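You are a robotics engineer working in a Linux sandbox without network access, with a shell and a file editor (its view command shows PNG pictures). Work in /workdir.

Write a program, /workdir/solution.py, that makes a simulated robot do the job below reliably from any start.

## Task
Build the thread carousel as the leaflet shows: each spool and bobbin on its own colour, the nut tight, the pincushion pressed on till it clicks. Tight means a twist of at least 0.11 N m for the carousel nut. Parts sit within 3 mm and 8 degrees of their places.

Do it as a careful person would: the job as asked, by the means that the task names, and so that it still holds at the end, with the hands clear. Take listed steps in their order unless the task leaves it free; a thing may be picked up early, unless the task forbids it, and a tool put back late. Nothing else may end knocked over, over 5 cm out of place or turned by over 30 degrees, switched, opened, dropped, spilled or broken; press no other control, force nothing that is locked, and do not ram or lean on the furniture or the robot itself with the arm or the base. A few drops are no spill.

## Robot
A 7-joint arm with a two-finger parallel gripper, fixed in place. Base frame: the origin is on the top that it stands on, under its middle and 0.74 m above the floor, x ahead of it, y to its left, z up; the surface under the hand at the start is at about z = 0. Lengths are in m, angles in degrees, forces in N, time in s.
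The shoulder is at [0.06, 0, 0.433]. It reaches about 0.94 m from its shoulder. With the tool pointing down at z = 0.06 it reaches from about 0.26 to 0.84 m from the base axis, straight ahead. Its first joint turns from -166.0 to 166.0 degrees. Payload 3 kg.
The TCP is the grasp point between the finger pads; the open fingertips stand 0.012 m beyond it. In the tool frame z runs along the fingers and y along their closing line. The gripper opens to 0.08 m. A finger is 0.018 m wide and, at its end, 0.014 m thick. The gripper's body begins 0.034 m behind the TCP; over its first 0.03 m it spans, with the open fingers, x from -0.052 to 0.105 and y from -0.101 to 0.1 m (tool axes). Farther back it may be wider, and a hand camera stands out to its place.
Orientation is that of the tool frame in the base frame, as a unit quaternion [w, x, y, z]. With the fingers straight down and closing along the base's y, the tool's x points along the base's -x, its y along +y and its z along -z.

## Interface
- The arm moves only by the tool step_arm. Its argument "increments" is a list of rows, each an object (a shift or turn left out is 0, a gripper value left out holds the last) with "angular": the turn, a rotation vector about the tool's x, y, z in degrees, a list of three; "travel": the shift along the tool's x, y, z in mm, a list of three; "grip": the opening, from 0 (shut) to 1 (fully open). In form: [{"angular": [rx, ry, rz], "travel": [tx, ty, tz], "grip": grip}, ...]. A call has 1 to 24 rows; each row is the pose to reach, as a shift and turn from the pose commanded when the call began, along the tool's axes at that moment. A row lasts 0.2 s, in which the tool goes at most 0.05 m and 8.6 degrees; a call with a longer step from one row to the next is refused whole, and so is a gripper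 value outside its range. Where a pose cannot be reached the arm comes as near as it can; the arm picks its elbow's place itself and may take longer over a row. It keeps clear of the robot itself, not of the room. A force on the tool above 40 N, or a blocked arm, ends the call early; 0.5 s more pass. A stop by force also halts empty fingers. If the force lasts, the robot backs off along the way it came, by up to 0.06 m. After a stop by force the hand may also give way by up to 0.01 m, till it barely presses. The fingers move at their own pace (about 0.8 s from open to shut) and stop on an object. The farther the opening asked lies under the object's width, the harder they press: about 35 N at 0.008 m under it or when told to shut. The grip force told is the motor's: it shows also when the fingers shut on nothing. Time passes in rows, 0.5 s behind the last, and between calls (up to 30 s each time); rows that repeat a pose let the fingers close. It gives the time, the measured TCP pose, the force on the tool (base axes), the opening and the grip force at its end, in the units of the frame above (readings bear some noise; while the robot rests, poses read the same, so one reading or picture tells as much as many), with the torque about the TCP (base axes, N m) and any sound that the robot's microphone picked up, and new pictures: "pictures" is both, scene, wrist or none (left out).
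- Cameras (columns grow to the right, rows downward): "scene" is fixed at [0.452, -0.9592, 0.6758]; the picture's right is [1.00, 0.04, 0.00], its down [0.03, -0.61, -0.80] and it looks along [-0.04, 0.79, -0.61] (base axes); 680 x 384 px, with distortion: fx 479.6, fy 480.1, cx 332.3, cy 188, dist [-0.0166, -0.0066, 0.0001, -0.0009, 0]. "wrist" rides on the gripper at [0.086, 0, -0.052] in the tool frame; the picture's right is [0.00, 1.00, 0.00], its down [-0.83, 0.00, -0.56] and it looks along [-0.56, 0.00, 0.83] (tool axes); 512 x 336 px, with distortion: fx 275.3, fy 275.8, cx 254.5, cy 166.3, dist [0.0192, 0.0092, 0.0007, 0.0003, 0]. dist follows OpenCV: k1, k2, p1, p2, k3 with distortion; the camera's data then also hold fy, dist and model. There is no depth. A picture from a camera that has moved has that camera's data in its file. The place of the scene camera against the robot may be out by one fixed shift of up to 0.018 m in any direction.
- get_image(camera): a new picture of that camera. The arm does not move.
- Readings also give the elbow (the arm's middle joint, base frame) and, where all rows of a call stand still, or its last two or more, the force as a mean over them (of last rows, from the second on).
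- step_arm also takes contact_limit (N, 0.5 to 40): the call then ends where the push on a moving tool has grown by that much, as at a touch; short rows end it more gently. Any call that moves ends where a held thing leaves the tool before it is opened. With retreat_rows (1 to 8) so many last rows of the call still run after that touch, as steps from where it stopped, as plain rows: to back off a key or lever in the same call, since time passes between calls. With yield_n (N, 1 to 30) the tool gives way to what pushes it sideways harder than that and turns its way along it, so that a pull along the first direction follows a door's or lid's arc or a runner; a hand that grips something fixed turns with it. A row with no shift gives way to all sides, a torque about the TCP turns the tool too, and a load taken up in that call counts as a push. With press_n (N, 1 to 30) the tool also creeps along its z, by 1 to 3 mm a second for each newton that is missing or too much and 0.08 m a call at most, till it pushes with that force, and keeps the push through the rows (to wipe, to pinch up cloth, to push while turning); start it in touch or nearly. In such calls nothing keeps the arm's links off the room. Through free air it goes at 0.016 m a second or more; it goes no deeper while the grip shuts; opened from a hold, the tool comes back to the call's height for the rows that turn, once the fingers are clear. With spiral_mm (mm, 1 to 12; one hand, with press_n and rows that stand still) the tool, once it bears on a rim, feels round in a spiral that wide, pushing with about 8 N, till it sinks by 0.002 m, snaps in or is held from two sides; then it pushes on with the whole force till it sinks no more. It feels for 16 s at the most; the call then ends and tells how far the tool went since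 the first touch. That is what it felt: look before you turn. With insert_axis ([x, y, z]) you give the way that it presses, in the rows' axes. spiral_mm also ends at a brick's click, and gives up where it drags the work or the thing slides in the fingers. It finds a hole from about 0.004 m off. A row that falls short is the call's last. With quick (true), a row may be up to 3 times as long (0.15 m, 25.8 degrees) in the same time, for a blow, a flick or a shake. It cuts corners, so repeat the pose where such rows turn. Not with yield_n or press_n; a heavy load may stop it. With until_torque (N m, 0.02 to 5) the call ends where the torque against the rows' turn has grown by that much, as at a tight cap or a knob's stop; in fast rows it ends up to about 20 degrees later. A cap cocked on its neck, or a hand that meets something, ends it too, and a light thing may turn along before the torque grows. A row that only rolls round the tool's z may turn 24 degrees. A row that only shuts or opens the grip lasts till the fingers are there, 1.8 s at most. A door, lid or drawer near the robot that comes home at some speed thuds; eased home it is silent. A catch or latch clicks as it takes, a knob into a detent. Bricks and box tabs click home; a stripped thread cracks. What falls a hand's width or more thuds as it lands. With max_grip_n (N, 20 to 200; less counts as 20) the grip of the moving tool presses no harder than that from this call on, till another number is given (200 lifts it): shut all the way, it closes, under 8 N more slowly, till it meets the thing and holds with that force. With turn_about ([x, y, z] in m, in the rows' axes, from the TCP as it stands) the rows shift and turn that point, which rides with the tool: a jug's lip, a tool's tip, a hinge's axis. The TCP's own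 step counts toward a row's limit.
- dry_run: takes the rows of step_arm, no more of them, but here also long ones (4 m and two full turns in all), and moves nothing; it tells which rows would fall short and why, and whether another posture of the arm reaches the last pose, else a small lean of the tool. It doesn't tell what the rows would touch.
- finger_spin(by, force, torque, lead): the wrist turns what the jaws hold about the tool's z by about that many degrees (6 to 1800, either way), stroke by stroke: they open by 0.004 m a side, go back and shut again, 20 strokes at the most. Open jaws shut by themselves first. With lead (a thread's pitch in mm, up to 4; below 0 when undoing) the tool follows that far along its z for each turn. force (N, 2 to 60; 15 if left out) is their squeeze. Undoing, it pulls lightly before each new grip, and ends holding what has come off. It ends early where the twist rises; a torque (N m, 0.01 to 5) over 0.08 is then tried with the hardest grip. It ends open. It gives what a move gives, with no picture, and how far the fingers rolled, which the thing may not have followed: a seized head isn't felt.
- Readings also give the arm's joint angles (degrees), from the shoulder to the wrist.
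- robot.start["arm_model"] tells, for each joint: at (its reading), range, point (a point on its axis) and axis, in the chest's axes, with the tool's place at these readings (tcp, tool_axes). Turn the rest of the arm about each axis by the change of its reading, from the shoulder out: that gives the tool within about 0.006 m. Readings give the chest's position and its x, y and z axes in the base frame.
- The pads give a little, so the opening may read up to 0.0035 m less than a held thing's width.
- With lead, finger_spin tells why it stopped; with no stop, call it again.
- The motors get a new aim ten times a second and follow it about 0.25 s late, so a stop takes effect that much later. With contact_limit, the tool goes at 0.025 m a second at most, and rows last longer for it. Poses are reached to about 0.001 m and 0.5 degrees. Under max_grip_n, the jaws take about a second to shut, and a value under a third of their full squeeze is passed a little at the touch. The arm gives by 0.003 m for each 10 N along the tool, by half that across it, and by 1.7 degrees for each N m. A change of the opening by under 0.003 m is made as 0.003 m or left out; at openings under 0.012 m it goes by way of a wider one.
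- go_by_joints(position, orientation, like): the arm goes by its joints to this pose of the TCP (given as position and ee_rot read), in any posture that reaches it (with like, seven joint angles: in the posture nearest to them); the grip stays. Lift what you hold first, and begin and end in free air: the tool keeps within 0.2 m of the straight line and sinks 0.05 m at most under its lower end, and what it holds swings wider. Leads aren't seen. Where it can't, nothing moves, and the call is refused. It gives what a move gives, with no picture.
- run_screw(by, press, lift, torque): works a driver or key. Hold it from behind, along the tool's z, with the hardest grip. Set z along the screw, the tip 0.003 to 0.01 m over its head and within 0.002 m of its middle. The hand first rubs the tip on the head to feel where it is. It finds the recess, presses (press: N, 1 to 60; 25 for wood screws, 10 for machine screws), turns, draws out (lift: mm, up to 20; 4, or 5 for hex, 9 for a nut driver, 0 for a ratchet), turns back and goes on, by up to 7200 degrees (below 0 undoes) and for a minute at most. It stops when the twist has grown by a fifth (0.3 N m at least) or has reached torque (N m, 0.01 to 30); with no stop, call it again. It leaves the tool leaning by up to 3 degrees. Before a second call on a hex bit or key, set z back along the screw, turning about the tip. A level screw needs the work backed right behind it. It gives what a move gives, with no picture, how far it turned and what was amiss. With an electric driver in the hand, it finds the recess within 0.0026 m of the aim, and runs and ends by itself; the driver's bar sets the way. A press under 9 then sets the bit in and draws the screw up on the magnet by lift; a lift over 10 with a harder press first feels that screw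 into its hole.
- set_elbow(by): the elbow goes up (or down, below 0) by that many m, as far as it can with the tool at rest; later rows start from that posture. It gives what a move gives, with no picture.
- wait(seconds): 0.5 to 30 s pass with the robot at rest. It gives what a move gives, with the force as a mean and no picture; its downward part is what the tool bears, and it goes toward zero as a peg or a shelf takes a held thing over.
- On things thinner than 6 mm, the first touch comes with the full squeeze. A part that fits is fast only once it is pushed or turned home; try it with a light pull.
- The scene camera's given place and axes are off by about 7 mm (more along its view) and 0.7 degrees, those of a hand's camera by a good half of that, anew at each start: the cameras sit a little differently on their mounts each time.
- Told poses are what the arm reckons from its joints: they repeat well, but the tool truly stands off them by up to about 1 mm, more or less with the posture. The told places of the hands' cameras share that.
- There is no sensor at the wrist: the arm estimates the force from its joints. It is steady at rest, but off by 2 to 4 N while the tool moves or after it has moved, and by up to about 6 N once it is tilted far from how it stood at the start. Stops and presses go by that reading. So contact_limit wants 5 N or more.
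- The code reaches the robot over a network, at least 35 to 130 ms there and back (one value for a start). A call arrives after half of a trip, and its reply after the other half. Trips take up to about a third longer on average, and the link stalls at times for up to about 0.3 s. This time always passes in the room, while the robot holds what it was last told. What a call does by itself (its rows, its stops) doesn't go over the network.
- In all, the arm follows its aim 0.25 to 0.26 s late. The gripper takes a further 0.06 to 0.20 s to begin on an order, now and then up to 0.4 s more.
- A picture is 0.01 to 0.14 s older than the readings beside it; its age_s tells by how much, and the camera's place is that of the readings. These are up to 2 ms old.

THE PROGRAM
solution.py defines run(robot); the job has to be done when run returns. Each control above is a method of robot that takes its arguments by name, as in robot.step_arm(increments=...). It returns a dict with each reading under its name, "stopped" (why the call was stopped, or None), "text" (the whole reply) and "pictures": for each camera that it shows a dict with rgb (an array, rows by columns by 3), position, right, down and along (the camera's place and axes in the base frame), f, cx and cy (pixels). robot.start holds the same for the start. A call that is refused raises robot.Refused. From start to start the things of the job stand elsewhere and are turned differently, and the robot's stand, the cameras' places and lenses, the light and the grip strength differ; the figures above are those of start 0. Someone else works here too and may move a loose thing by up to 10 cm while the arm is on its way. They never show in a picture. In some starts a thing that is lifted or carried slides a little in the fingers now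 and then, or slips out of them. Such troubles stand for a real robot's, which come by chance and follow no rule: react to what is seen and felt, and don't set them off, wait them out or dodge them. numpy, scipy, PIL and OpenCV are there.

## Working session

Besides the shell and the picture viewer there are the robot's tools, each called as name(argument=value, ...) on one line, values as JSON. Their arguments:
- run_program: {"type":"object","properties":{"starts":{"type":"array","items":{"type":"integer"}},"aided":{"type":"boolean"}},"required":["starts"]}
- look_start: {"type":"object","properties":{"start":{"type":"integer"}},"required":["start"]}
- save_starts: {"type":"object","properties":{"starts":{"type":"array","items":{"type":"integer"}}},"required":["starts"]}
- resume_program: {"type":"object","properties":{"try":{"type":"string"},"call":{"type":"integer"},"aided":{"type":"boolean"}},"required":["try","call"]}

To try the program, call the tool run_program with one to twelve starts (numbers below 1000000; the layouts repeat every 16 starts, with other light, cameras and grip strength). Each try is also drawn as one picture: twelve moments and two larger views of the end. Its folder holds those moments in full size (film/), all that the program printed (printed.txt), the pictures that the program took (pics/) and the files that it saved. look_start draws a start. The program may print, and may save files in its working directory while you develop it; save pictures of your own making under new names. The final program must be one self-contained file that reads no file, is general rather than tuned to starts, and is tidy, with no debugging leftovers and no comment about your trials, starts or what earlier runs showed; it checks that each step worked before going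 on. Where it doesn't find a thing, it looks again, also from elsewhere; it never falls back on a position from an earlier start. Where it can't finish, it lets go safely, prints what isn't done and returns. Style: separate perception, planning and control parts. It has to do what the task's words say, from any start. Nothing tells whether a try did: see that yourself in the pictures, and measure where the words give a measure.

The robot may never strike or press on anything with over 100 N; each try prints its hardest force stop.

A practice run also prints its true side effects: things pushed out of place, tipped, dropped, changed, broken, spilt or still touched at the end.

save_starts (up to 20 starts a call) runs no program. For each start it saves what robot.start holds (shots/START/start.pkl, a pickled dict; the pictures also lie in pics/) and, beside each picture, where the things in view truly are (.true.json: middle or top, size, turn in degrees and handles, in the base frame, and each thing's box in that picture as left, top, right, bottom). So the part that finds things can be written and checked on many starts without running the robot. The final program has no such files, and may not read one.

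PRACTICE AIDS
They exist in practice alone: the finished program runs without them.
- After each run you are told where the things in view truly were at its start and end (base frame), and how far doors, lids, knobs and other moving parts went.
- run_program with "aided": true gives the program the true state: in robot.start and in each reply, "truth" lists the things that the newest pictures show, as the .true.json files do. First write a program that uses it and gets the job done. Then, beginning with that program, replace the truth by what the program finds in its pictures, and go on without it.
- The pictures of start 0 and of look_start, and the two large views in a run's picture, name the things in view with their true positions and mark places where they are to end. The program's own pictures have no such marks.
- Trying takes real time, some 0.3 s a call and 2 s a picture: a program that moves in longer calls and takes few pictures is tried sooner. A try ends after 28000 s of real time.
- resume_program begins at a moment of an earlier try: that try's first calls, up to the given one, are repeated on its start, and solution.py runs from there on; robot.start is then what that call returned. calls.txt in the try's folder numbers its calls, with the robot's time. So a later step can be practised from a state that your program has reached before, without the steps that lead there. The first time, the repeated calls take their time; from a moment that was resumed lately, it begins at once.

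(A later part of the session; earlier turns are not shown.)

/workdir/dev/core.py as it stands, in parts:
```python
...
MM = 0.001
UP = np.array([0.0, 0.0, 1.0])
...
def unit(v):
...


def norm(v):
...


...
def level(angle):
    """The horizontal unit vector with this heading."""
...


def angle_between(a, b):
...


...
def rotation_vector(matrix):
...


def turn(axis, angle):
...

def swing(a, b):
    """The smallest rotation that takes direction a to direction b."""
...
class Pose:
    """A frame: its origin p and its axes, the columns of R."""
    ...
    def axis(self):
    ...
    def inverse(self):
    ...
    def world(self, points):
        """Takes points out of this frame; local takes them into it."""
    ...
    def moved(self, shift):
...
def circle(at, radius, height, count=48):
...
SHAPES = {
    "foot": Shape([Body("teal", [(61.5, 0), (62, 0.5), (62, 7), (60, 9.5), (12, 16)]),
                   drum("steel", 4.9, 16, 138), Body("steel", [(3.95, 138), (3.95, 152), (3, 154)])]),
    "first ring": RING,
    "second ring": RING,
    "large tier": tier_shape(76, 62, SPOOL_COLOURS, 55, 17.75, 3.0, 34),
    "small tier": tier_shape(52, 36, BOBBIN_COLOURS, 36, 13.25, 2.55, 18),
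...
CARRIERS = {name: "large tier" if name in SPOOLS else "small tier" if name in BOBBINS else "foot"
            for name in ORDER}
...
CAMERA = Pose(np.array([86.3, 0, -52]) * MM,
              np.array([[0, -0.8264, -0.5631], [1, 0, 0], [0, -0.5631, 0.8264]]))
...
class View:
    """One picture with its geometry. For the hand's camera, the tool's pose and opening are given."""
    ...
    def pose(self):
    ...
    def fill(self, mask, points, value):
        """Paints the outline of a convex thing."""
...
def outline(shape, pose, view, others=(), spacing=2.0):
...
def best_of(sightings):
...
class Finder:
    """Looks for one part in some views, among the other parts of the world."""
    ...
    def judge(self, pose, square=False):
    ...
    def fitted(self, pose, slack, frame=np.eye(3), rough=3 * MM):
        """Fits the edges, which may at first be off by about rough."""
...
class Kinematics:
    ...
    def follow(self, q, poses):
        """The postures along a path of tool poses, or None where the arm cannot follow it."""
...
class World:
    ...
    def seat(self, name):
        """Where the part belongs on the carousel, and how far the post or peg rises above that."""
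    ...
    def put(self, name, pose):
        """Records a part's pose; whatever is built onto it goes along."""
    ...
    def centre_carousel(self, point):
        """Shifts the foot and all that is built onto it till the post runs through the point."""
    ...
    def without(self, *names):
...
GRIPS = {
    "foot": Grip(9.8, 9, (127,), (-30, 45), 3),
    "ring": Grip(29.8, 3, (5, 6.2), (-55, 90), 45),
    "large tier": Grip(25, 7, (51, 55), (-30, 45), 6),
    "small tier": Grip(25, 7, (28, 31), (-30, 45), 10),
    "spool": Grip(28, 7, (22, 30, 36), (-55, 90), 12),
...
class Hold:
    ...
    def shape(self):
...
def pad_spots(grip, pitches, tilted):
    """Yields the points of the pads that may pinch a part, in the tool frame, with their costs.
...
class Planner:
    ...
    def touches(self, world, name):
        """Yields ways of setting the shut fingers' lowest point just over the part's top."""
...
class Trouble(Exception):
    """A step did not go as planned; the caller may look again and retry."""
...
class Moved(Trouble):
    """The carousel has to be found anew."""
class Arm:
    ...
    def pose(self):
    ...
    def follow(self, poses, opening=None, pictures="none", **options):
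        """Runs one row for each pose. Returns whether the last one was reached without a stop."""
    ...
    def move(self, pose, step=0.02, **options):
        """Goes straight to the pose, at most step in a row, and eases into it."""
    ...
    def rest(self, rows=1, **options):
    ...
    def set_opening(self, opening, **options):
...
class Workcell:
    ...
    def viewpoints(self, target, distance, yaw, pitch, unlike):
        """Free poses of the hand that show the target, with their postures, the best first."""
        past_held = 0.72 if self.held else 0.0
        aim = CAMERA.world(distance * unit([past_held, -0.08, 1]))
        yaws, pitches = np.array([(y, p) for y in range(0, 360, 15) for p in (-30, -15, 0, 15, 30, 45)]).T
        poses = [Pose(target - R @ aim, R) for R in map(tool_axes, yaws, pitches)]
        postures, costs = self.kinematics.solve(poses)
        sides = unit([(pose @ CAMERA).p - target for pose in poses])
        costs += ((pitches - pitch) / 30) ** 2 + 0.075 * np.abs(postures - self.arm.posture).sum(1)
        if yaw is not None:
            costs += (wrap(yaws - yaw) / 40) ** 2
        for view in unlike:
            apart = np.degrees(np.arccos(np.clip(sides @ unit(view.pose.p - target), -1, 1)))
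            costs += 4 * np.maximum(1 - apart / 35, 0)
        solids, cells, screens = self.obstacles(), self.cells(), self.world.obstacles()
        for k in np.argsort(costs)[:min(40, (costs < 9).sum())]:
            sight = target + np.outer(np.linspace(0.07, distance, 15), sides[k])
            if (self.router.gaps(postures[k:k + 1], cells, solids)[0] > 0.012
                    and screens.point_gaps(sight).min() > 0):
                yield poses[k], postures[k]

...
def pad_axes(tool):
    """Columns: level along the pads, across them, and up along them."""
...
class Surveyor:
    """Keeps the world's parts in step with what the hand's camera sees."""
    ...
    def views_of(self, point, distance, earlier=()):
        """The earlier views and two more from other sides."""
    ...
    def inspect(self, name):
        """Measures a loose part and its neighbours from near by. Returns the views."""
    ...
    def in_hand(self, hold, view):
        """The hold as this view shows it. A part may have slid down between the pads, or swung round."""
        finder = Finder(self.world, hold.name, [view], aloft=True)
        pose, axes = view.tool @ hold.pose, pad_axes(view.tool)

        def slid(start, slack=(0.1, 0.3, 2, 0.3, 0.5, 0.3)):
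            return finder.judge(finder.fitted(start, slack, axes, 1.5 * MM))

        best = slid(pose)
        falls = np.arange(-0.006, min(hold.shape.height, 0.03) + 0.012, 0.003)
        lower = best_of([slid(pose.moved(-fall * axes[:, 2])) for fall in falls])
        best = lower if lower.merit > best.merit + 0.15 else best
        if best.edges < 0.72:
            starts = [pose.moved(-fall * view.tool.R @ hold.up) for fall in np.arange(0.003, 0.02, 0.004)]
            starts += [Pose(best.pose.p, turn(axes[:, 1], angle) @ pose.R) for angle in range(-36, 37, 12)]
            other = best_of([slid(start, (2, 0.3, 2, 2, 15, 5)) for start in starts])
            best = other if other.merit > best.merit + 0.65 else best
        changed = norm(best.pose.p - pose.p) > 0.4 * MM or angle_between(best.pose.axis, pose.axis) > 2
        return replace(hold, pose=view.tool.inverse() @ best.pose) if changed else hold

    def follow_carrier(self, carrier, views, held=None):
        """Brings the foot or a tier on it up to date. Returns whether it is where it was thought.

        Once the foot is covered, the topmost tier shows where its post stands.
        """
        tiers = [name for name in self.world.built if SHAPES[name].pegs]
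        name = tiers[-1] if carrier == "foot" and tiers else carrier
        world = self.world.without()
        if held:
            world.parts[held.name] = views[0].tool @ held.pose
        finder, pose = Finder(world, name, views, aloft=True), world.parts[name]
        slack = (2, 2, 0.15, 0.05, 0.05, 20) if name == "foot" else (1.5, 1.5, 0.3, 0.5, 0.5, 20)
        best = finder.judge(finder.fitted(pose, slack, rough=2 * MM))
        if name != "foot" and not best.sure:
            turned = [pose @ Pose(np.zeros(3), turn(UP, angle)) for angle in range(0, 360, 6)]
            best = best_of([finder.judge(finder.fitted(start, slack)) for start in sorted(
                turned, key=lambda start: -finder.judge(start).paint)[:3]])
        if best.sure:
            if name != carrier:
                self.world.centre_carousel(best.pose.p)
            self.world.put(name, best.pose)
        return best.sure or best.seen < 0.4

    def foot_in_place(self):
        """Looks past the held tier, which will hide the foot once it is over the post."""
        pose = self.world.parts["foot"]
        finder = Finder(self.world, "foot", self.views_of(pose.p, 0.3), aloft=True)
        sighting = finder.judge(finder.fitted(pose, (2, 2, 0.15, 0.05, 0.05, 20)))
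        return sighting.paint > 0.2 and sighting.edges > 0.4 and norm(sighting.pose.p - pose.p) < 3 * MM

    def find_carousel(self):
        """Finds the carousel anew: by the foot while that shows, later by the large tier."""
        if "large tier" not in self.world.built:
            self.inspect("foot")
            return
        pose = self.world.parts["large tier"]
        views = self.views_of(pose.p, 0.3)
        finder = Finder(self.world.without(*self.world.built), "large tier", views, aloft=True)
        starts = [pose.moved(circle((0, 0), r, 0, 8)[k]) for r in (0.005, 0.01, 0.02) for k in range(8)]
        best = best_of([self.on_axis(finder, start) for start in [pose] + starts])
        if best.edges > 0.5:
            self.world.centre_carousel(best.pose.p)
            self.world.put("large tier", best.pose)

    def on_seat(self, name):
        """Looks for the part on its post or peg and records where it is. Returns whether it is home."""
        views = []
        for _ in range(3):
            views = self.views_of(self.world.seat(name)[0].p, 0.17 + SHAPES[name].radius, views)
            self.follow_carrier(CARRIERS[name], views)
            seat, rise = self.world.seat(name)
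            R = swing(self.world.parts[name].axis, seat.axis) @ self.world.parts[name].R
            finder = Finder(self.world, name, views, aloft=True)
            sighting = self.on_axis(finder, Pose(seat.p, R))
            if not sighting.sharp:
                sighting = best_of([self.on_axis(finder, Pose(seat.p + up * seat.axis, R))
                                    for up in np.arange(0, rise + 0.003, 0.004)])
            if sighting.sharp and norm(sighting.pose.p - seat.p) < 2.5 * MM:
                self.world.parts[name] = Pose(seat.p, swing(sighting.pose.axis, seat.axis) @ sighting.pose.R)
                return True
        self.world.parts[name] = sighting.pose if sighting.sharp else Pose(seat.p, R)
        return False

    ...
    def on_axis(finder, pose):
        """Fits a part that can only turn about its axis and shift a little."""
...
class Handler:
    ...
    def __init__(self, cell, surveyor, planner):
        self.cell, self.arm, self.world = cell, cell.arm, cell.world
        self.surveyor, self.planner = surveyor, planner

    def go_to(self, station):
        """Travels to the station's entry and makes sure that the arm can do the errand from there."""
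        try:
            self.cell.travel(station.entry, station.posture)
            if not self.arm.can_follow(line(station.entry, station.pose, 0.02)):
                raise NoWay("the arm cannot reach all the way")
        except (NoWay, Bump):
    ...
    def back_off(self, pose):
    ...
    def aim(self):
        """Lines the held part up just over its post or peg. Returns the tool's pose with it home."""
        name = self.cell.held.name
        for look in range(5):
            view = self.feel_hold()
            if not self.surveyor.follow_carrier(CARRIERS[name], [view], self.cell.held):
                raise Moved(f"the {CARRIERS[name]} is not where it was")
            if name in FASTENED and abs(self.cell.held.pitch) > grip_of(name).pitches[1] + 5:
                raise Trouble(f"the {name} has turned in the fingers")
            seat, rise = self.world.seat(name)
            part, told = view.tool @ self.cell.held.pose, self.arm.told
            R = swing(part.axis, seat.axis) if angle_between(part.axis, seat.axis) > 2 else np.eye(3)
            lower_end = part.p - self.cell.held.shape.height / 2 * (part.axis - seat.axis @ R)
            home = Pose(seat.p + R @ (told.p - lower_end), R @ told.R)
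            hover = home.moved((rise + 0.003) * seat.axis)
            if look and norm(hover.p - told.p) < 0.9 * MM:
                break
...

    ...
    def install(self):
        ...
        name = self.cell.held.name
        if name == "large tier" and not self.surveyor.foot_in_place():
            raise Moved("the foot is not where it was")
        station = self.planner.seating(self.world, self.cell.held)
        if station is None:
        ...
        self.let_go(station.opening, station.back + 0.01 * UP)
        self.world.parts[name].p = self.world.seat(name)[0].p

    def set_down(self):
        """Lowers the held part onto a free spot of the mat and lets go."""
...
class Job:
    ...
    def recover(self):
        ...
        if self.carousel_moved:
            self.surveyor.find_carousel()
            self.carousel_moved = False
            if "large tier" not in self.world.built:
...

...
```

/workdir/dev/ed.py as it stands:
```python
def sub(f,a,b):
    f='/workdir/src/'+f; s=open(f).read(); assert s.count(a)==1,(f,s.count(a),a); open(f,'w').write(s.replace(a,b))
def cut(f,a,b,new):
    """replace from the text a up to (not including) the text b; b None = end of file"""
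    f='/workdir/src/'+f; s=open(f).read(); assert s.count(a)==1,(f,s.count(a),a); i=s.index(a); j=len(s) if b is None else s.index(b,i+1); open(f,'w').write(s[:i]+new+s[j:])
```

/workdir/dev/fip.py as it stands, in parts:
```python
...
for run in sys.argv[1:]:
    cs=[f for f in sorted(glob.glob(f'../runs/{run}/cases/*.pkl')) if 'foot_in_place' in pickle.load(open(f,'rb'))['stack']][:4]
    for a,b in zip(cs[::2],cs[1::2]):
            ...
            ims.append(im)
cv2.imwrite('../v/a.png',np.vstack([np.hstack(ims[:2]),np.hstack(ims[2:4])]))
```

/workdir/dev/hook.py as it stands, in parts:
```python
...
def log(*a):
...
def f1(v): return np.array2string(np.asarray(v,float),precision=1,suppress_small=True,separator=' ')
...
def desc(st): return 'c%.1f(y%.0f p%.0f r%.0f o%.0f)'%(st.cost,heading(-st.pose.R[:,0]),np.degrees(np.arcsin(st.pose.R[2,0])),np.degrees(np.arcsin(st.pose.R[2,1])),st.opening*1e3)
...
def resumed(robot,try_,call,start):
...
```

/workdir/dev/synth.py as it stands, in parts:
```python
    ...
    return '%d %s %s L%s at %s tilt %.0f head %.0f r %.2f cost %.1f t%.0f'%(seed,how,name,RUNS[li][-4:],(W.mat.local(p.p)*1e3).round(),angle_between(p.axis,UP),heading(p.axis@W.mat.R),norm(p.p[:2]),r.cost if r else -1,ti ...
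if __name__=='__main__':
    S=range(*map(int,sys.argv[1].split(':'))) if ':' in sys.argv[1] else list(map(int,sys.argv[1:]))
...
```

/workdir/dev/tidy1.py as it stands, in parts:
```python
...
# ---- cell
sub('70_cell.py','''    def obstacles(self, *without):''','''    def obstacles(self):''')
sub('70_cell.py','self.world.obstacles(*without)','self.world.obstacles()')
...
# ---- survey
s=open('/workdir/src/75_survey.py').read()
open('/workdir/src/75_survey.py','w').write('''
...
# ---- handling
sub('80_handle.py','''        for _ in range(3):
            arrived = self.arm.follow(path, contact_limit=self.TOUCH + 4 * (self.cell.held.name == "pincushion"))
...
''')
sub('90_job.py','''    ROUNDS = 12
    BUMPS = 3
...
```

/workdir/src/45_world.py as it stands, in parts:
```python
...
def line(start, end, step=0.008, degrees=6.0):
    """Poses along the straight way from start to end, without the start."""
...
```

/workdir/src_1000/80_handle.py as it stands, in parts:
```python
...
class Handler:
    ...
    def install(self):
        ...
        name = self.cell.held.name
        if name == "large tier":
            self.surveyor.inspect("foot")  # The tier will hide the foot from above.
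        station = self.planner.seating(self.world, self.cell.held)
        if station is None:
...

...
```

View /workdir/v/a.png

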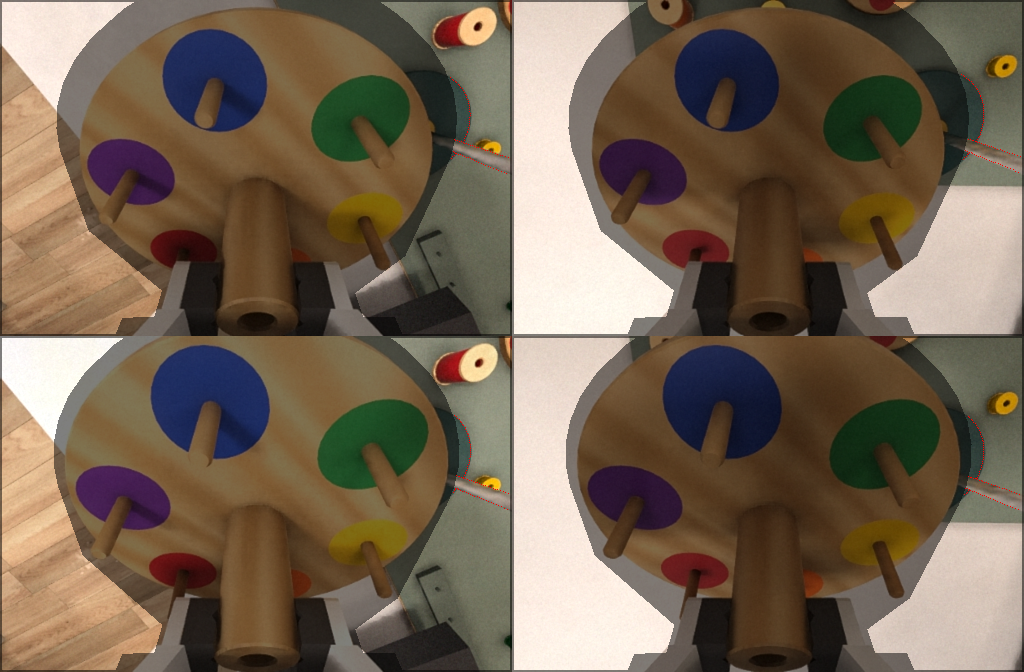

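```bash
cd /workdir/dev; cat > ih4.py <<'E'
from core import *
from dv import draw
import pickle,glob,sys
def load(f):
    c=pickle.load(open(f,'rb')); p=dict(c['pic']); p['rgb']=cv2.imdecode(p['rgb'],1); return c,View(p,c['cam'],c['pose'],c['opening'])
def pitchof(p): return np.degrees(np.arcsin(p.R[2,0]))
for run in sys.argv[1:]:
    print(run)
    for f in sorted(glob.glob(f'../runs/{run}/cases/*.pkl')):
        c,v=load(f); h=c['held']
        if not h or h.name!='large tier': continue
        F=Finder(c['world'],h.name,[v],aloft=True); pose=v.tool@h.pose; ax=pad_axes(v.tool); s0=F.judge(pose)
        pin=v.tool.world([h.pose.p[0]+0.02*h.pose.axis[0],0,h.pose.p[2]+0.02*h.pose.axis[2]])
        st=[Pose(pin+turn(ax[:,1],a)@(pose.p-pin),turn(ax[:,1],a)@pose.R) for a in range(-21,22,3)]
        b=best_of([F.judge(F.fitted(s,(2,.3,2,2,15,5),ax,1.5*MM)) for s in st]); n=replace(h,pose=v.tool.inverse()@b.pose)
        print(' ',c['n'],c['stack'][3:6],'hand pitch %.0f'%pitchof(v.tool),'held',(h.pose.p*1e3).round(1),'psi %.1f e%.2f'%(h.pitch,s0.edges),'-> ',(n.pose.p*1e3).round(1),'psi %.1f e%.2f'%(n.pitch,b.edges))
E
python3 ih4.py 044_start4011 | head -16;  python3 ih4.py 044_start4000 044_start4013 044_start4014 044_start4015 037_start2011
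```

```text
044_start4011
  123 ['look_at', 'views_of', 'foot_in_place'] hand pitch 15 held [ 3.8 -0.2 25.1] psi -9.7 e0.21 ->  [ 1.1 -0.1 25.9] psi -2.0 e0.39
  125 ['look_at', 'views_of', 'foot_in_place'] hand pitch 15 held [ 3.8 -0.2 25.1] psi -9.7 e0.21 ->  [ 1.1 -0.2 26. ] psi -1.9 e0.39
  130 ['feel_hold', 'set_down', 'recover'] hand pitch -10 held [ 3.8 -0.2 25.1] psi -9.7 e0.20 ->  [ 1.1 -0.2 25.9] psi -1.9 e0.39
  153 ['look_at', 'views_of', 'foot_in_place'] hand pitch 15 held [ 5.1 -0.2 24.5] psi -9.9 e0.82 ->  [ 5.2 -0.2 24.6] psi -9.9 e0.88
  155 ['look_at', 'views_of', 'foot_in_place'] hand pitch 15 held [ 5.1 -0.2 24.5] psi -9.9 e0.81 ->  [ 5.2 -0.3 24.6] psi -9.9 e0.88
  160 ['feel_hold', 'set_down', 'recover'] hand pitch -10 held [ 5.1 -0.2 24.5] psi -9.9 e0.83 ->  [ 5.2 -0.3 24.6] psi -9.9 e0.90
  183 ['look_at', 'views_of', 'foot_in_place'] hand pitch 15 held [ 4.2 -0.2 25. ] psi -9.8 e0.28 ->  [ 3.9 -0.2 25.1] psi -9.8 e0.89
  185 ['look_at', 'views_of', 'foot_in_place'] hand pitch 15 held [ 4.2 -0.2 25. ] psi -9.8 e0.26 ->  [ 3.9 -0.3 25.2] psi -9.8 e0.88
  190 ['feel_hold', 'set_down', 'recover'] hand pitch -10 held [ 4.2 -0.2 25. ] psi -9.8 e0.28 ->  [ 3.8 -0.3 25.2] psi -9.8 e0.91
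  213 ['look_at', 'views_of', 'foot_in_place'] hand pitch 15 held [ 4.2 -0.2 24.9] psi -9.9 e0.75 ->  [ 4.4 -0.2 25. ] psi -10.0 e0.89
  215 ['look_at', 'views_of', 'foot_in_place'] hand pitch 15 held [ 4.2 -0.2 24.9] psi -9.9 e0.62 ->  [ 4.3 -0.2 25. ] psi -9.9 e0.88
  220 ['feel_hold', 'set_down', 'recover'] hand pitch -10 held [ 4.2 -0.2 24.9] psi -9.9 e0.24 ->  [ 3.3 -0.2 25.5] psi -9.6 e0.37
  243 ['look_at', 'views_of', 'foot_in_place'] hand pitch 15 held [ 5.  -0.2 24.6] psi -9.8 e0.24 ->  [ 4.  -0.2 25.5] psi -9.4 e0.37
  245 ['look_at', 'views_of', 'foot_in_place'] hand pitch 15 held [ 5.  -0.2 24.6] psi -9.8 e0.22 ->  [ 4.  -0.2 25.6] psi -9.4 e0.34
  250 ['feel_hold', 'set_down', 'recover'] hand pitch -10 held [ 5.  -0.2 24.6] psi -9.8 e0.24 ->  [ 4.  -0.3 25.5] psi -9.4 e0.36
044_start4000
  101 ['look_at', 'views_of', 'foot_in_place'] hand pitch 15 held [ 0.2 -0.3 24.4] psi -0.1 e0.89 ->  [ 0.2 -0.3 24.4] psi -0.1 e0.90
  103 ['look_at', 'views_of', 'foot_in_place'] hand pitch 15 held [ 0.2 -0.3 24.4] psi -0.1 e0.89 ->  [ 0.2 -0.3 24.4] psi -0.1 e0.90
  107 ['feel_hold', 'aim', 'thread'] hand pitch -0 held [ 0.2 -0.3 24.4] psi -0.1 e0.88 ->  [ 0.2 -0.3 24.4] psi -0.0 e0.90
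  109 ['feel_hold', 'aim', 'thread'] hand pitch -0 held [ 0.2 -0.3 24.4] psi -0.1 e0.88 ->  [ 0.2 -0.3 24.4] psi -0.0 e0.90
044_start4013
  91 ['look_at', 'views_of', 'foot_in_place'] hand pitch 15 held [-0.3  0.4 25. ] psi -0.1 e0.89 ->  [-0.3  0.4 24.9] psi -0.1 e0.90
  93 ['look_at', 'views_of', 'foot_in_place'] hand pitch 15 held [-0.3  0.4 25. ] psi -0.1 e0.88 ->  [-0.4  0.4 25. ] psi -0.1 e0.90
  97 ['feel_hold', 'aim', 'thread'] hand pitch -0 held [-0.3  0.4 25. ] psi -0.1 e0.84 ->  [-0.4  0.3 25. ] psi -0.1 e0.90
  99 ['feel_hold', 'aim', 'thread'] hand pitch -0 held [-0.3  0.4 25. ] psi -0.1 e0.83 ->  [-0.4  0.3 25. ] psi -0.1 e0.90
044_start4014
  78 ['look_at', 'views_of', 'foot_in_place'] hand pitch 15 held [-0.2  0.  24.5] psi 0.0 e0.87 ->  [-0.2  0.  24.4] psi 0.0 e0.90
  80 ['look_at', 'views_of', 'foot_in_place'] hand pitch 15 held [-0.2  0.  24.5] psi 0.0 e0.83 ->  [-0.2  0.  24.5] psi 0.0 e0.90
  84 ['feel_hold', 'aim', 'thread'] hand pitch -0 held [-0.2  0.  24.5] psi 0.0 e0.75 ->  [-0.3  0.  24.5] psi 0.0 e0.90
  86 ['feel_hold', 'aim', 'thread'] hand pitch -0 held [-0.2  0.  24.5] psi 0.0 e0.71 ->  [-0.3  0.1 24.5] psi 0.0 e0.90
044_start4015
  121 ['look_at', 'views_of', 'foot_in_place'] hand pitch 15 held [ 0.2 -0.3 24.7] psi 0.0 e0.86 ->  [ 0.1 -0.2 24.7] psi 0.0 e0.87
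  123 ['look_at', 'views_of', 'foot_in_place'] hand pitch 15 held [ 0.2 -0.3 24.7] psi 0.0 e0.87 ->  [ 0.1 -0.2 24.7] psi 0.1 e0.89
  127 ['feel_hold', 'aim', 'thread'] hand pitch -0 held [ 0.2 -0.3 24.7] psi 0.0 e0.86 ->  [ 0.1 -0.3 24.7] psi 0.1 e0.88
  129 ['feel_hold', 'aim', 'thread'] hand pitch -0 held [ 0.2 -0.3 24.7] psi 0.0 e0.86 ->  [ 0.1 -0.3 24.7] psi 0.1 e0.88
037_start2011
  110 ['look_at', 'views_of', 'foot_in_place'] hand pitch 15 held [-3.5  0.1 24.3] psi 10.2 e0.89 ->  [-3.5  0.1 24.3] psi 10.3 e0.90
  112 ['look_at', 'views_of', 'foot_in_place'] hand pitch 15 held [-3.5  0.1 24.3] psi 10.2 e0.89 ->  [-3.5  0.1 24.3] psi 10.3 e0.90
  116 ['feel_hold', 'aim', 'thread'] hand pitch 10 held [-3.5  0.1 24.3] psi 10.2 e0.87 ->  [-3.6  0.1 24.3] psi 10.3 e0.89
  118 ['feel_hold', 'aim', 'thread'] hand pitch 10 held [-3.5  0.1 24.3] psi 10.2 e0.87 ->  [-3.6  0.1 24.3] psi 10.3 e0.89
```

```bash
cd /workdir/dev; cat > ih5.py <<'E'
from core import *
from dv import draw
import pickle,glob,sys
def load(f):
    c=pickle.load(open(f,'rb')); p=dict(c['pic']); p['rgb']=cv2.imdecode(p['rgb'],1); return c,View(p,c['cam'],c['pose'],c['opening'])
ims=[]
for f in sorted(glob.glob(f'../runs/044_start4011/cases/*.pkl')):
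    c,v=load(f); h=c['held']
    if not h or h.name!='large tier' or 'feel_hold' not in c['stack']: continue
    F=Finder(c['world'],h.name,[v],aloft=True); pose=v.tool@h.pose; ax=pad_axes(v.tool); s0=F.judge(pose)
    pin=pose.world([0,0,0.02])
    st=[Pose(pin+turn(ax[:,1],a)@(pose.p-pin),turn(ax[:,1],a)@pose.R@turn(UP,y)) for a in range(-18,19,6) for y in (-12,-6,0,6,12)]
    b=best_of([F.judge(F.fitted(s,(5,5,5,15,15,15),ax,3*MM)) for s in st]); n=replace(h,pose=v.tool.inverse()@b.pose)
    print(' ',c['n'],'e%.2f -> e%.2f'%(s0.edges,b.edges),'shift of pinch',((b.pose.world([0,0,.02])-pin)@ax*1e3).round(1),'rot',np.degrees(rotation_vector(b.pose.R@pose.R.T)@ax).round(1),'o%.1f'%(1e3*c['opening']))
    if s0.edges<.4 and len(ims)<4:
        im=v.rgb[...,::-1].copy()
        for P,col in((pose,(0,0,255)),(b.pose,(255,255,0))):
            for p in outline(h.shape,P,v).pixels: im[int(p[1]),int(p[0])]=col
        ims.append(im)
cv2.imwrite('../v/a.png',np.vstack([np.hstack(ims[:2]),np.hstack(ims[2:4])]))
E
python3 ih5.py
```

```text
  130 e0.20 -> e0.90 shift of pinch [ 0.1 -0.  -0.4] rot [ 0.3 -7.7 -6.1] o25.1
  160 e0.83 -> e0.90 shift of pinch [-0.1 -0.  -0.1] rot [-0.  -0.  -0.2] o25.1
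  190 e0.28 -> e0.91 shift of pinch [ 0.4 -0.  -0.1] rot [-0.1 -0.   2.5] o25.1
  220 e0.24 -> e0.90 shift of pinch [ 0.8 -0.  -0.2] rot [-0.1 -0.4  5. ] o25.1
  250 e0.24 -> e0.90 shift of pinch [ 1.   0.  -0.6] rot [-0.  -0.4  6. ] o25.1
  280 e0.57 -> e0.90 shift of pinch [-0.1 -0.  -0.1] rot [ 0.1 -0.1 -0.6] o25.1
  310 e0.24 -> e0.90 shift of pinch [ 0.2 -0.  -0.2] rot [ 0.  -0.5  3.4] o25.1
  340 e0.74 -> e0.90 shift of pinch [-0.1  0.  -0.1] rot [-0.   0.   0.4] o25.1
  370 e0.25 -> e0.90 shift of pinch [ 0.8  0.  -0.3] rot [-0.   0.2  5.1] o25.1
  400 e0.26 -> e0.90 shift of pinch [ 0.3 -0.  -0.2] rot [ 0.  -0.4 -3.1] o25.1
  430 e0.27 -> e0.90 shift of pinch [ 0.5 -0.  -0.2] rot [0.  0.1 4.1] o25.1
  459 e0.34 -> e0.89 shift of pinch [ 0.2 -0.  -0.1] rot [-0.   0.   1.6] o25.1
```

View /workdir/v/a.png

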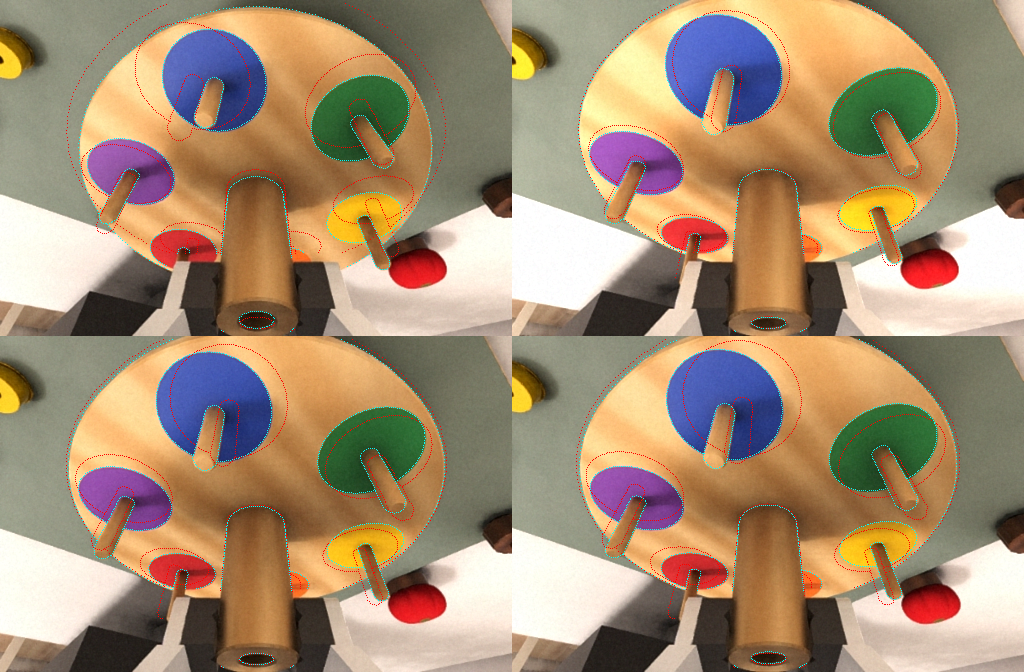

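```bash
cd /workdir/dev; cat > room.py <<'E'
from core import *
import pickle
c=pickle.load(open('../runs/044_start4000/cases/0101.pkl','rb')); p=dict(c['pic']); p['rgb']=cv2.imdecode(p['rgb'],1)
g=GRIPS['large tier']; sh=SHAPES['large tier']
for pitch in (-28,-20,-10,0,10,20,28,45):
    v=View(p,c['cam'],c['pose'],c['opening']); ax=np.array([np.sin(np.radians(pitch)),0,-np.cos(np.radians(pitch))])
    pin=next(pad_spots(g,(pitch,),False))[0]; pose=Pose(pin+(0.031-0.051)*ax,swing(UP,ax))
    v.fill(v.open,(v.tool@pose).world(1.05*sh.points),0); d=cv2.distanceTransform(v.open,cv2.DIST_L2,3); d[:,:256]=0
    y,x=np.unravel_index(d.argmax(),d.shape); px=lambda a,b:d[int(166+b*275),int(254+a*275)]
    print(pitch,'best (%.2f %.2f) r%.0f'%((x-254)/275,(y-166)/275,d.max()),'now %.0f'%px(.72,-.08),[int(px(a,b)) for a,b in((.72,.3),(.72,.38),(.68,.38),(.76,.38))])
E
python3 room.py
```

```text
-28 best (0.68 0.35) r66 now 0 [55, 55, 60, 44]
-20 best (0.68 0.34) r67 now 9 [55, 55, 60, 44]
-10 best (0.68 0.35) r66 now 17 [55, 55, 60, 44]
0 best (0.69 0.37) r63 now 27 [55, 55, 60, 44]
10 best (0.69 0.37) r61 now 37 [55, 55, 58, 44]
20 best (0.67 -0.34) r68 now 51 [51, 55, 50, 44]
28 best (0.65 -0.32) r74 now 55 [47, 53, 42, 44]
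45 best (0.61 -0.28) r85 now 55 [43, 42, 32, 44]
```

```bash
cd /workdir/dev; cat > t.py <<'E'
from ed import *
sub('70_cell.py','''        """Free poses of the hand that show the target, with their postures, the best first."""
        past_held = 0.72 if self.held else 0.0
        aim = CAMERA.world(distance * unit([past_held, -0.08, 1]))
''','''        """Free poses of the hand that show the target, with their postures, the best first.

        A held part is kept upright, and the target is seen past it in a corner of the picture.
        """
        ray, pitch = ([0.69, 0.35, 1], self.held.pitch) if self.held else ([0, -0.08, 1], pitch)
        aim = CAMERA.world(distance * unit(ray))
''')
cut('75_survey.py','    def foot_in_place(self):','    def on_seat(self, name):','''    def foot_in_place(self):
        """Looks past the held tier, which will hide the foot once it is over the post."""
        pose = self.world.parts["foot"]
        finder = Finder(self.world, "foot", self.views_of(pose.p - 0.05 * UP, 0.36), aloft=True)
        sighting = finder.judge(finder.fitted(pose, (2, 2, 0.15, 0.05, 0.05, 20)))
        return sighting.paint > 0.1 and sighting.edges > 0.4 and norm(sighting.pose.p - pose.p) < 4 * MM

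    def find_carousel(self):
        """Finds the carousel anew, by the foot or else the large tier. Returns whether it had moved."""
        before = self.world.parts["foot"].p
        if "large tier" in self.world.built:
            pose = self.world.parts["large tier"]
            views = self.views_of(pose.p, 0.3)
            finder = Finder(self.world.without(*self.world.built), "large tier", views, aloft=True)
            starts = [pose.moved(circle((0, 0), r, 0, 8)[k]) for r in (0.005, 0.01, 0.02) for k in range(8)]
            best = best_of([self.on_axis(finder, start) for start in [pose] + starts])
            if best.edges <= 0.5:
                raise Trouble("the carousel cannot be made out")
            self.world.centre_carousel(best.pose.p)
            self.world.put("large tier", best.pose)
        else:
            self.inspect("foot")
        return norm(self.world.parts["foot"].p - before) > 2 * MM

''')
cut('75_survey.py','''        if best.edges < 0.72:
            starts = [pose.moved(-fall * view.tool.R''','    def follow_carrier','''        if best.edges < 0.72:
            starts = [pose.moved(-fall * view.tool.R @ hold.up) for fall in np.arange(0.003, 0.02, 0.004)]
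            starts += [Pose(best.pose.p, turn(axes[:, 1], angle) @ pose.R) for angle in range(-36, 37, 12)]
            others = [slid(start, (2, 0.3, 2, 2, 15, 5)) for start in starts]
            if hold.shape.pegs:
                hub = pose.world(0.3 * hold.shape.height * UP)
                for angle, twist in product(range(-16, 17, 8), (-9, 0, 9)):
                    R = turn(axes[:, 1], angle)
                    start = Pose(hub + R @ (pose.p - hub), R @ pose.R @ turn(UP, twist))
                    others.append(slid(start, (5, 1, 5, 5, 15, 15), 3 * MM))
            other = best_of(others)
            best = other if other.merit > best.merit + 0.65 else best
        turned = angle_between(best.pose.axis, pose.axis) > 2 or bool(hold.shape.pegs)
        changed = turned or norm(best.pose.p - pose.p) > 0.4 * MM
        return replace(hold, pose=view.tool.inverse() @ best.pose) if changed else hold

''')
sub('75_survey.py','''        def slid(start, slack=(0.1, 0.3, 2, 0.3, 0.5, 0.3)):
            return finder.judge(finder.fitted(start, slack, axes, 1.5 * MM))
''','''        def slid(start, slack=(0.1, 0.3, 2, 0.3, 0.5, 0.3), rough=1.5 * MM):
            return finder.judge(finder.fitted(start, slack, axes, rough))
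''')
sub('80_handle.py','''        self.surveyor, self.planner = surveyor, planner
''','''        self.surveyor, self.planner = surveyor, planner
        self.false_alarm = False

    def expect_in_place(self, carrier, in_place):
        """A doubt about the carousel's place counts, unless a close look has just proved it unfounded."""
        if not in_place and not self.false_alarm:
            raise Moved(f"the {carrier} is not where it was")
''')
sub('80_handle.py','''            if not self.surveyor.follow_carrier(CARRIERS[name], [view], self.cell.held):
                raise Moved(f"the {CARRIERS[name]} is not where it was")
''','''            self.expect_in_place(carrier, self.surveyor.follow_carrier(carrier, [view], self.cell.held))
''')
sub('80_handle.py','''        name = self.cell.held.name
        for look in range(5):
''','''        name = self.cell.held.name
        carrier = CARRIERS[name]
        for look in range(5):
''')
sub('80_handle.py','''            R = swing(part.axis, seat.axis) if angle_between(part.axis, seat.axis) > 2 else np.eye(3)
''','''            R = seat.R @ part.R.T if SHAPES[name].pegs else swing(part.axis, seat.axis)
            R = R if np.degrees(norm(rotation_vector(R))) > 2 else np.eye(3)
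''')
sub('80_handle.py','''        if name == "large tier" and not self.surveyor.foot_in_place():
            raise Moved("the foot is not where it was")
''','''        if name == "large tier":
            self.expect_in_place("foot", self.surveyor.foot_in_place())
''')
sub('80_handle.py','''        self.world.parts[name].p = self.world.seat(name)[0].p
''','''        self.world.parts[name].p = self.world.seat(name)[0].p
        self.false_alarm = False
''')
sub('90_job.py','''            self.surveyor.find_carousel()
''','''            self.handler.false_alarm = not self.surveyor.find_carousel()
''')
E
python3 t.py; cd ..; ./build.sh; cd dev; cat > ih6.py <<'E'
from core import *
import pickle,glob,sys,time
from multiprocessing import Pool
def load(f):
    c=pickle.load(open(f,'rb')); p=dict(c['pic']); p['rgb']=cv2.imdecode(p['rgb'],1); return c,View(p,c['cam'],c['pose'],c['opening'])
class C: pass
def one(run):
    g=np.random.default_rng(1); out=[]; done=set()
    for f in sorted(glob.glob(f'../runs/{run}/cases/*.pkl')):
        c,v=load(f); h=c['held']
        if not h or not h.shape.pegs or 'feel_hold' not in c['stack'] or (h.name in done and '4011' not in run): continue
        done.add(h.name); k=C(); k.world=c['world']; S=Surveyor(k); t=time.time(); true=S.in_hand(h,v); ax=pad_axes(v.tool)
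        e=Finder(k.world,h.name,[v],aloft=True).judge(v.tool@true.pose).edges; s='%s %d %s e%.2f t%.1f:'%(run,c['n'],h.name,e,time.time()-t)
        for i in range(0 if '4011' in run else 5):
            P=v.tool@true.pose; pin=P.world(.3*h.shape.height*UP); a,y,d=g.uniform(-15,15),g.uniform(-12,12),g.uniform(0,8)*(i%2); R=turn(ax[:,1],a)
            Q=Pose(pin+R@(P.p-pin)+d*MM*UP,R@P.R@turn(UP,y)); r=S.in_hand(replace(true,pose=v.tool.inverse()@Q),v)
            er,ea=1e3*norm(r.pose.p-true.pose.p),np.degrees(norm(rotation_vector(r.pose.R@true.pose.R.T)))
            s+=' ok' if er<.6 and ea<1 else ' (%.0f %.0f %.0f: %.1fmm %.1f)'%(a,y,d,er,ea)
        out.append(s)
    return '\n'.join(out)
if __name__=='__main__':
    for r in Pool(2).imap(one,sys.argv[1:]): print(r,flush=True)
E
export OMP_NUM_THREADS=1 OPENBLAS_NUM_THREADS=1; timeout 570 python3 ih6.py 044_start4011 044_start4000 044_start4002 044_start4013 044_start4014 044_start4015 037_start2011
```

```text
044_start4011 130 large tier e0.90 t3.0:
044_start4011 160 large tier e0.90 t1.2:
044_start4011 190 large tier e0.90 t1.1:
044_start4011 220 large tier e0.90 t2.7:
044_start4011 250 large tier e0.90 t3.3:
044_start4011 280 large tier e0.90 t1.2:
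044_start4011 310 large tier e0.88 t1.2:
044_start4011 340 large tier e0.90 t1.2:
044_start4011 370 large tier e0.90 t2.9:
044_start4011 400 large tier e0.88 t1.2:
044_start4011 430 large tier e0.86 t1.2:
044_start4011 459 large tier e0.89 t1.3:
044_start4000 107 large tier e0.90 t1.0: ok ok ok ok ok
044_start4000 354 small tier e0.83 t0.7: ok ok ok ok ok
044_start4002 124 large tier e0.88 t1.1: ok ok ok ok ok
044_start4002 391 small tier e0.83 t0.9: ok ok ok ok ok
044_start4013 97 large tier e0.90 t0.8: ok ok ok ok ok
044_start4013 328 small tier e0.88 t0.7: ok ok ok ok ok
044_start4014 84 large tier e0.90 t1.0: ok ok ok ok ok
044_start4014 325 small tier e0.83 t1.0: ok ok ok ok ok
044_start4015 127 large tier e0.88 t1.2: ok ok ok ok ok
044_start4015 353 small tier e0.82 t0.9: ok ok ok ok ok
037_start2011 116 large tier e0.89 t1.1: ok ok ok ok ok
037_start2011 347 small tier e0.78 t0.8: ok ok ok ok ok
```

```bash
cd /workdir/dev; cat > t.py <<'E'
from ed import *
cut('75_survey.py','''            views = self.views_of(pose.p, 0.3)
            finder = Finder(self.world.without(*self''','''        else:
            self.inspect("foot")''','''            views, sightings = self.views_of(pose.p, 0.3), []
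            for shift in np.vstack([np.zeros(3)] + [circle((0, 0), r, 0, 8) for r in (0.005, 0.01, 0.02)]):
                world = self.world.without()
                world.centre_carousel(pose.p + shift)
                finder = Finder(world, "large tier", views, aloft=True)
                sightings.append(self.on_axis(finder, pose.moved(shift)))
            best = best_of(sightings)
            if best.sharp:
                self.world.centre_carousel(best.pose.p)
                self.world.put("large tier", best.pose)
''')
E
python3 t.py; cd ..; ./build.sh; cd dev; cat > fc.py <<'E'
from core import *
import pickle,glob,sys,time
def load(f):
    c=pickle.load(open(f,'rb')); p=dict(c['pic']); p['rgb']=cv2.imdecode(p['rgb'],1); return c,View(p,c['cam'],c['pose'],c['opening'])
class C: pass
g=np.random.default_rng(0)
for run in sys.argv[1:]:
    cs=[load(f) for f in sorted(glob.glob(f'../runs/{run}/cases/*.pkl')) if 'on_seat' in pickle.load(open(f,'rb'))['stack']]
    for k in (4,10,16,20,26,28):
        c,v=cs[k]; W=c['world']; p0=W.parts['foot'].p.copy()
        if 'large tier' not in W.built: continue
        d=level(g.uniform(0,360))*g.uniform(0,.022); W.centre_carousel(p0+d)
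        o=C(); o.world=W; S=Surveyor(o); S.views_of=lambda *a:[v,cs[k+1][1]]; t=time.time(); r=S.find_carousel()
        print(run,len(W.built),'shift %.0f'%(1e3*norm(d)),r,'left %.1f'%(1e3*norm(W.parts['foot'].p-p0)),'t%.0f'%(time.time()-t),flush=True)
E
export OMP_NUM_THREADS=1 OPENBLAS_NUM_THREADS=1; timeout 570 python3 fc.py 044_start4013 044_start4015
```

```text
044_start4013 3 shift 6 True left 0.4 t22
044_start4013 6 shift 0 False left 0.6 t20
044_start4013 9 shift 20 False left 20.1 t29
044_start4013 11 shift 16 True left 0.5 t42
044_start4013 14 shift 21 False left 20.6 t49
044_start4013 15 shift 0 False left 0.2 t41
044_start4015 3 shift 1 False left 0.4 t31
044_start4015 6 shift 4 True left 0.2 t32
044_start4015 9 shift 12 True left 0.7 t42
044_start4015 11 shift 9 True left 0.4 t41
044_start4015 14 shift 3 True left 0.4 t40
044_start4015 15 shift 14 True left 0.8 t37
```

```bash
cd /workdir; awk '$1>=605 && $1<=770' runs/044_start4002/log.txt | cut -c1-220; awk '$1>=900 && $1<=1050' runs/044_start4013/log.txt | cut -c1-150
```

```text
 609  carrier True p0.73 e0.91 s2.8 yaw -134.8 err -
 609  seated True p0.47 e0.85 s3.0 off [-0.2 -0.   0.1] err - #319
 609 == second ring #319
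 614  inspect second ring [192.9 -36.   10.4] tilt 3 err -
 620 == aside second ring #324
 698 == second ring #333
 711  inspect second ring [205.  -39.4  12. ] tilt 0 err -
 722  pick psi -20  c2.0(y-179 p-20 r0 o43)
 724    REFUSED after #342 from [-15.7, 16.3, 0.5, 165.8, -0.7, 27.9, -179.5] [0.2614, -0.0544, 0.1031] to [  -4.6   32.2  -21.6  168.9  -70.3   -2.9 -136.1] [ 0.204 -0.039  0.061]
 725    REFUSED after #343 from [-11.6, 24.0, -9.8, 167.2, -38.2, 12.9, -155.8] [0.2467, -0.0709, 0.0722] to [  -4.6   32.2  -21.6  168.9  -70.3   -2.9 -136.1] [ 0.204 -0.039  0.061]
 726    REFUSED after #344 from [-9.2, 27.8, -14.9, 167.8, -55.9, 5.8, -144.6] [0.2303, -0.0585, 0.0634] to [  -4.6   32.2  -21.6  168.9  -70.3   -2.9 -136.1] [ 0.204 -0.039  0.061]
 726 !! second ring: go_by_joints was refused: it found no way there; nothing moved
 726 == second ring #344
 731  inspect second ring [204.9 -39.4  12. ] tilt 0 err -
 737  pick psi -28  c2.1(y-161 p-28 r0 o43)
 742  confirm [-0.  -0.2  0.1] - #353
 749  thread c1.0(y155 p-28 r-0 o37) #357
 757  in hand [ 7.1  0.1 10.8] told [-0.4 -0.5 -0.5] d [0. 0. 0.] psi -28.0 y -0.0 p0.58 e0.71 s1.3 o28.9 err - #364
 757  carrier True p0.51 e0.88 s0.7 yaw -134.7 err -
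 760  in hand [ 7.1  0.1 10.8] told [ 0.1 -0.2 -0.3] d [0. 0. 0.] psi -28.0 y -0.0 p0.53 e0.68 s1.3 o28.9 err - #366
 760  carrier True p0.51 e0.88 s0.8 yaw -134.7 err -
 767  lower (0, 0) end 24.0 got 24.3 rise 68.0  #368
 767  let go at [ 468.9 -182.5  122.1] F [0.5, -0.2, -0.5] #368
 902  carrier True p0.92 e0.73 s2.4 yaw -92.4 err -
 903  seated True p0.77 e0.87 s5.8 off [ 0.5 -0.2  0.4] err - #483
 903 == nut #483
 908  inspect nut [895.8 141.4  13.5] tilt 135 err -
 908 == aside nut #488
 921  pick psi 172  c13.4(y-176 p36 r0 o43)
 926  confirm [-0.1 -0.1  0.1] - #492
 944  in hand [-1.8  0.3  7.5] told [-0.2  0.  -0.3] d [ 0.6  0.2 -0.5] psi 172.2 y 0.0 p0.85 e0.56 s1.8 o28.7 err - #501
 949  let go at [340.2 282.4  23.7] F [1.4, -2.5, 0.5] #502
 951 == nut #504
 956  inspect nut [338.6 279.5  23. ] tilt 136 err -
 956 == aside nut #508
 960  pick psi 126  c9.0(y57 p-10 r0 o43)
 964  confirm [ 0.2 -0.2 -0.8] - #512
 976  in hand [3.  0.1 6.9] told [ 0.6  0.2 -0.1] d [0. 0. 0.] psi 125.9 y 0.0 p0.95 e0.55 s1.6 o28.7 err - #520
 981  let go at [339.8 281.8  23.4] F [1.0, -1.4, 0.5] #521
 984 == nut #523
 988  inspect nut [339.  281.6  23.1] tilt 90 err -
 988 == aside nut #527
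 992  pick psi 79  c4.7(y50 p-10 r9 o43)
 995  confirm [ 0.1 -0.3 -0.1] - #532
1014  in hand [-5.8  0.1  7.1] told [ 0.1 -0.2  0.2] d [-1.6  0.1  0.9] psi 78.4 y 0.0 p0.74 e0.49 s1.8 o28.6 err - #542
1017  let go at [339.6 282.2  24.8] F [-0.5, 0.4, 1.7] #543
1019 == nut #545
1023  inspect nut [336.  284.6  23. ] tilt 0 err -
1025  pick psi -0  c0.0(y88 p0 r0 o43)
1028  confirm [-0.1 -0.  -0. ] - #553
1032  thread c0.1(y49 p0 r0 o37) #557
1037  in hand [-0.   0.1  3.6] told [ 0.4 -0.1  0.5] d [0. 0. 0.] psi 0.1 y 0.0 p0.95 e0.63 s1.8 o29.1 err - #562
1037  carrier True p0.93 e0.84 s1.2 yaw -92.2 err -
1040  in hand [-0.   0.1  3.6] told [ 0.1  0.3 -0.2] d [0. 0. 0.] psi 0.1 y 0.0 p0.94 e0.59 s1.8 o29.1 err - #564
1040  carrier True p0.98 e0.84 s1.2 yaw -92.1 err -
1042  lower (0, 4) end 7.2 got 12.0 rise 11.2 STOP #565
1045  in hand [-0.   0.1  3.6] told [0.3 0.2 0.4] d [0. 0. 0.] psi 0.1 y 0.0 p0.94 e0.60 s1.8 o29.1 err - #567
1045  carrier True p0.96 e0.84 s1.2 yaw -92.1 err -
1047  in hand [-0.   0.1  3.6] told [0.5 0.2 0.1] d [0. 0. 0.] psi 0.1 y 0.0 p0.94 e0.59 s1.8 o29.1 err - #569
1047  carrier True p0.97 e0.84 s1.2 yaw -92.1 err -
```

```bash
cd /workdir; grep -A6 '== second ring' runs/031_start2002/log.txt | cut -c1-150; cat > solution.py <<'E'
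import sys; sys.path.insert(0,'/workdir/dev')
import hook
from hook import *
def run(robot):
    j=resumed(robot,'037_start2009',31,2009); h=j.handler; w=j.world; a=j.cell.arm
    def R(t): log('    ',t,f1(1e3*a.pose.p),'F',f1(a.force),(a.reading['stopped'] or '')[:80])
    for name,mode in [('first ring',0),('first ring',1),('nut',0),('nut',1),('dish',1)]:
        try:
            j.surveyor.inspect(name); p0=w.parts[name].p.copy()
            st=next(j.planner.touches(w,name)); shift={'first ring':[0,-.03,0],'nut':[-.03,0,0],'dish':[0,.02,0]}[name]; shift=np.array(shift)
            log('drag',name,mode,desc(st),f1(1e3*st.pose.p))
            a.set_opening(0.0); h.go_to(st); R('entry')
            a.follow(line(st.entry, st.pose.moved(-0.008 * UP), 0.002), contact_limit=6); R('touch')
            if mode==0:
                start = Pose(a.pose.p - 1.5 * MM * UP, st.pose.R); a.move(start); a.rest(3); R('pressed')
                a.move(start.moved(shift), 0.004, contact_limit=20); R('end')
            else:
                a.follow([a.told]*3+line(a.told,a.told.moved(shift),0.003),press_n=6,insert_axis=(-UP@a.told.R).tolist()); R('end'); a.told=a.pose
            h.back_off(a.told.moved(st.back))
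            w.parts[name]=w.parts[name].moved(shift/2)
            j.surveyor.inspect(name)
            log('  moved',f1(1e3*(w.parts[name].p-p0)))
        except Trouble as t: log('trouble',t)
E
```

```text
 434 == second ring #355
 440  inspect second ring [311.9 -82.9  12. ] tilt 0 err -
 445  pick psi 10  c1.0(y-16 p10 r0 o43)
 448  confirm [ 0.  -0.1  0. ] - #367
 452  thread c1.0(y-23 p10 r0 o37) #371
 455  in hand [-2.9 -0.2 11.2] told [-0.1 -0.3 -0.4] d [0. 0. 0.] psi 9.9 y 0.0 p0.88 e0.78 s2.3 o28.5 err - #376
 455  carrier True p0.00 e0.63 s0.0 yaw -0.5 err -
```

resume_program(try="037_start2009", call=31)

```text
start 2009: the program ran to its end; ended at 281 s after 113 calls; force stops 3, the hardest at 40 N; side effects: none; picture: runs/045_start2009/film.png
truly, at the start (base frame, m): carousel foot middle [0.482, 0.11, 0.085], turned 2.0 degrees; bearing ring middle [0.535, -0.017, 0.012], turned -23.0 degrees; bearing ring middle [0.349, 0.1, 0.012], turned 62.0 degrees; large tier middle [0.65, 0.181, 0.039], turned 2.0 degrees; cotton spool middle [0.575, 0.037, 0.029], turned 84.0 degrees; cotton spool middle [0.255, 0.1, 0.029], turned 77.0 degrees; cotton spool middle [0.193, 0.008, 0.029], turned -175.0 degrees; cotton spool middle [0.266, -0.064, 0.014], turned 175.0 degrees; cotton spool middle [0.283, 0.244, 0.029], turned -75.0 degrees; small tier middle [0.374, 0.211, 0.026], turned 2.0 degrees; machine bobbin middle [0.834, 0.24, 0.011], turned 102.0 degrees; machine bobbin middle [0.488, -0.032, 0.006], turned 96.0 degrees; machine bobbin middle [0.724, 0.059, 0.014], turned -154.0 degrees; machine bobbin middle [0.614, -0.032, 0.01], turned -176.0 degrees; button dish middle [0.483, 0.252, 0.014], turned -13.0 degrees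; carousel nut middle [0.815, 0.102, 0.023], turned -158.0 degrees
truly, at the end (base frame, m): carousel foot middle [0.482, 0.11, 0.085], turned 2.0 degrees; bearing ring middle [0.535, -0.017, 0.012], turned -23.0 degrees; bearing ring middle [0.349, 0.095, 0.012], turned 62.0 degrees; large tier middle [0.65, 0.181, 0.039], turned 2.0 degrees; cotton spool middle [0.575, 0.037, 0.029], turned 84.0 degrees; cotton spool middle [0.255, 0.1, 0.029], turned 77.0 degrees; cotton spool middle [0.193, 0.008, 0.029], turned -175.0 degrees; cotton spool middle [0.266, -0.064, 0.014], turned 175.0 degrees; cotton spool middle [0.283, 0.244, 0.029], turned -75.0 degrees; small tier middle [0.374, 0.211, 0.026], turned 2.0 degrees; machine bobbin middle [0.488, -0.032, 0.006], turned 96.0 degrees; machine bobbin middle [0.724, 0.059, 0.014], turned -154.0 degrees; machine bobbin middle [0.614, -0.032, 0.01], turned -176.0 degrees; button dish middle [0.483, 0.252, 0.014], turned -13.0 degrees; carousel nut middle [0.789, 0.1, 0.023], turned -85.0 degrees; round pincushion middle [0.78, 0.195, 0.028], turned 2.0 degrees
```

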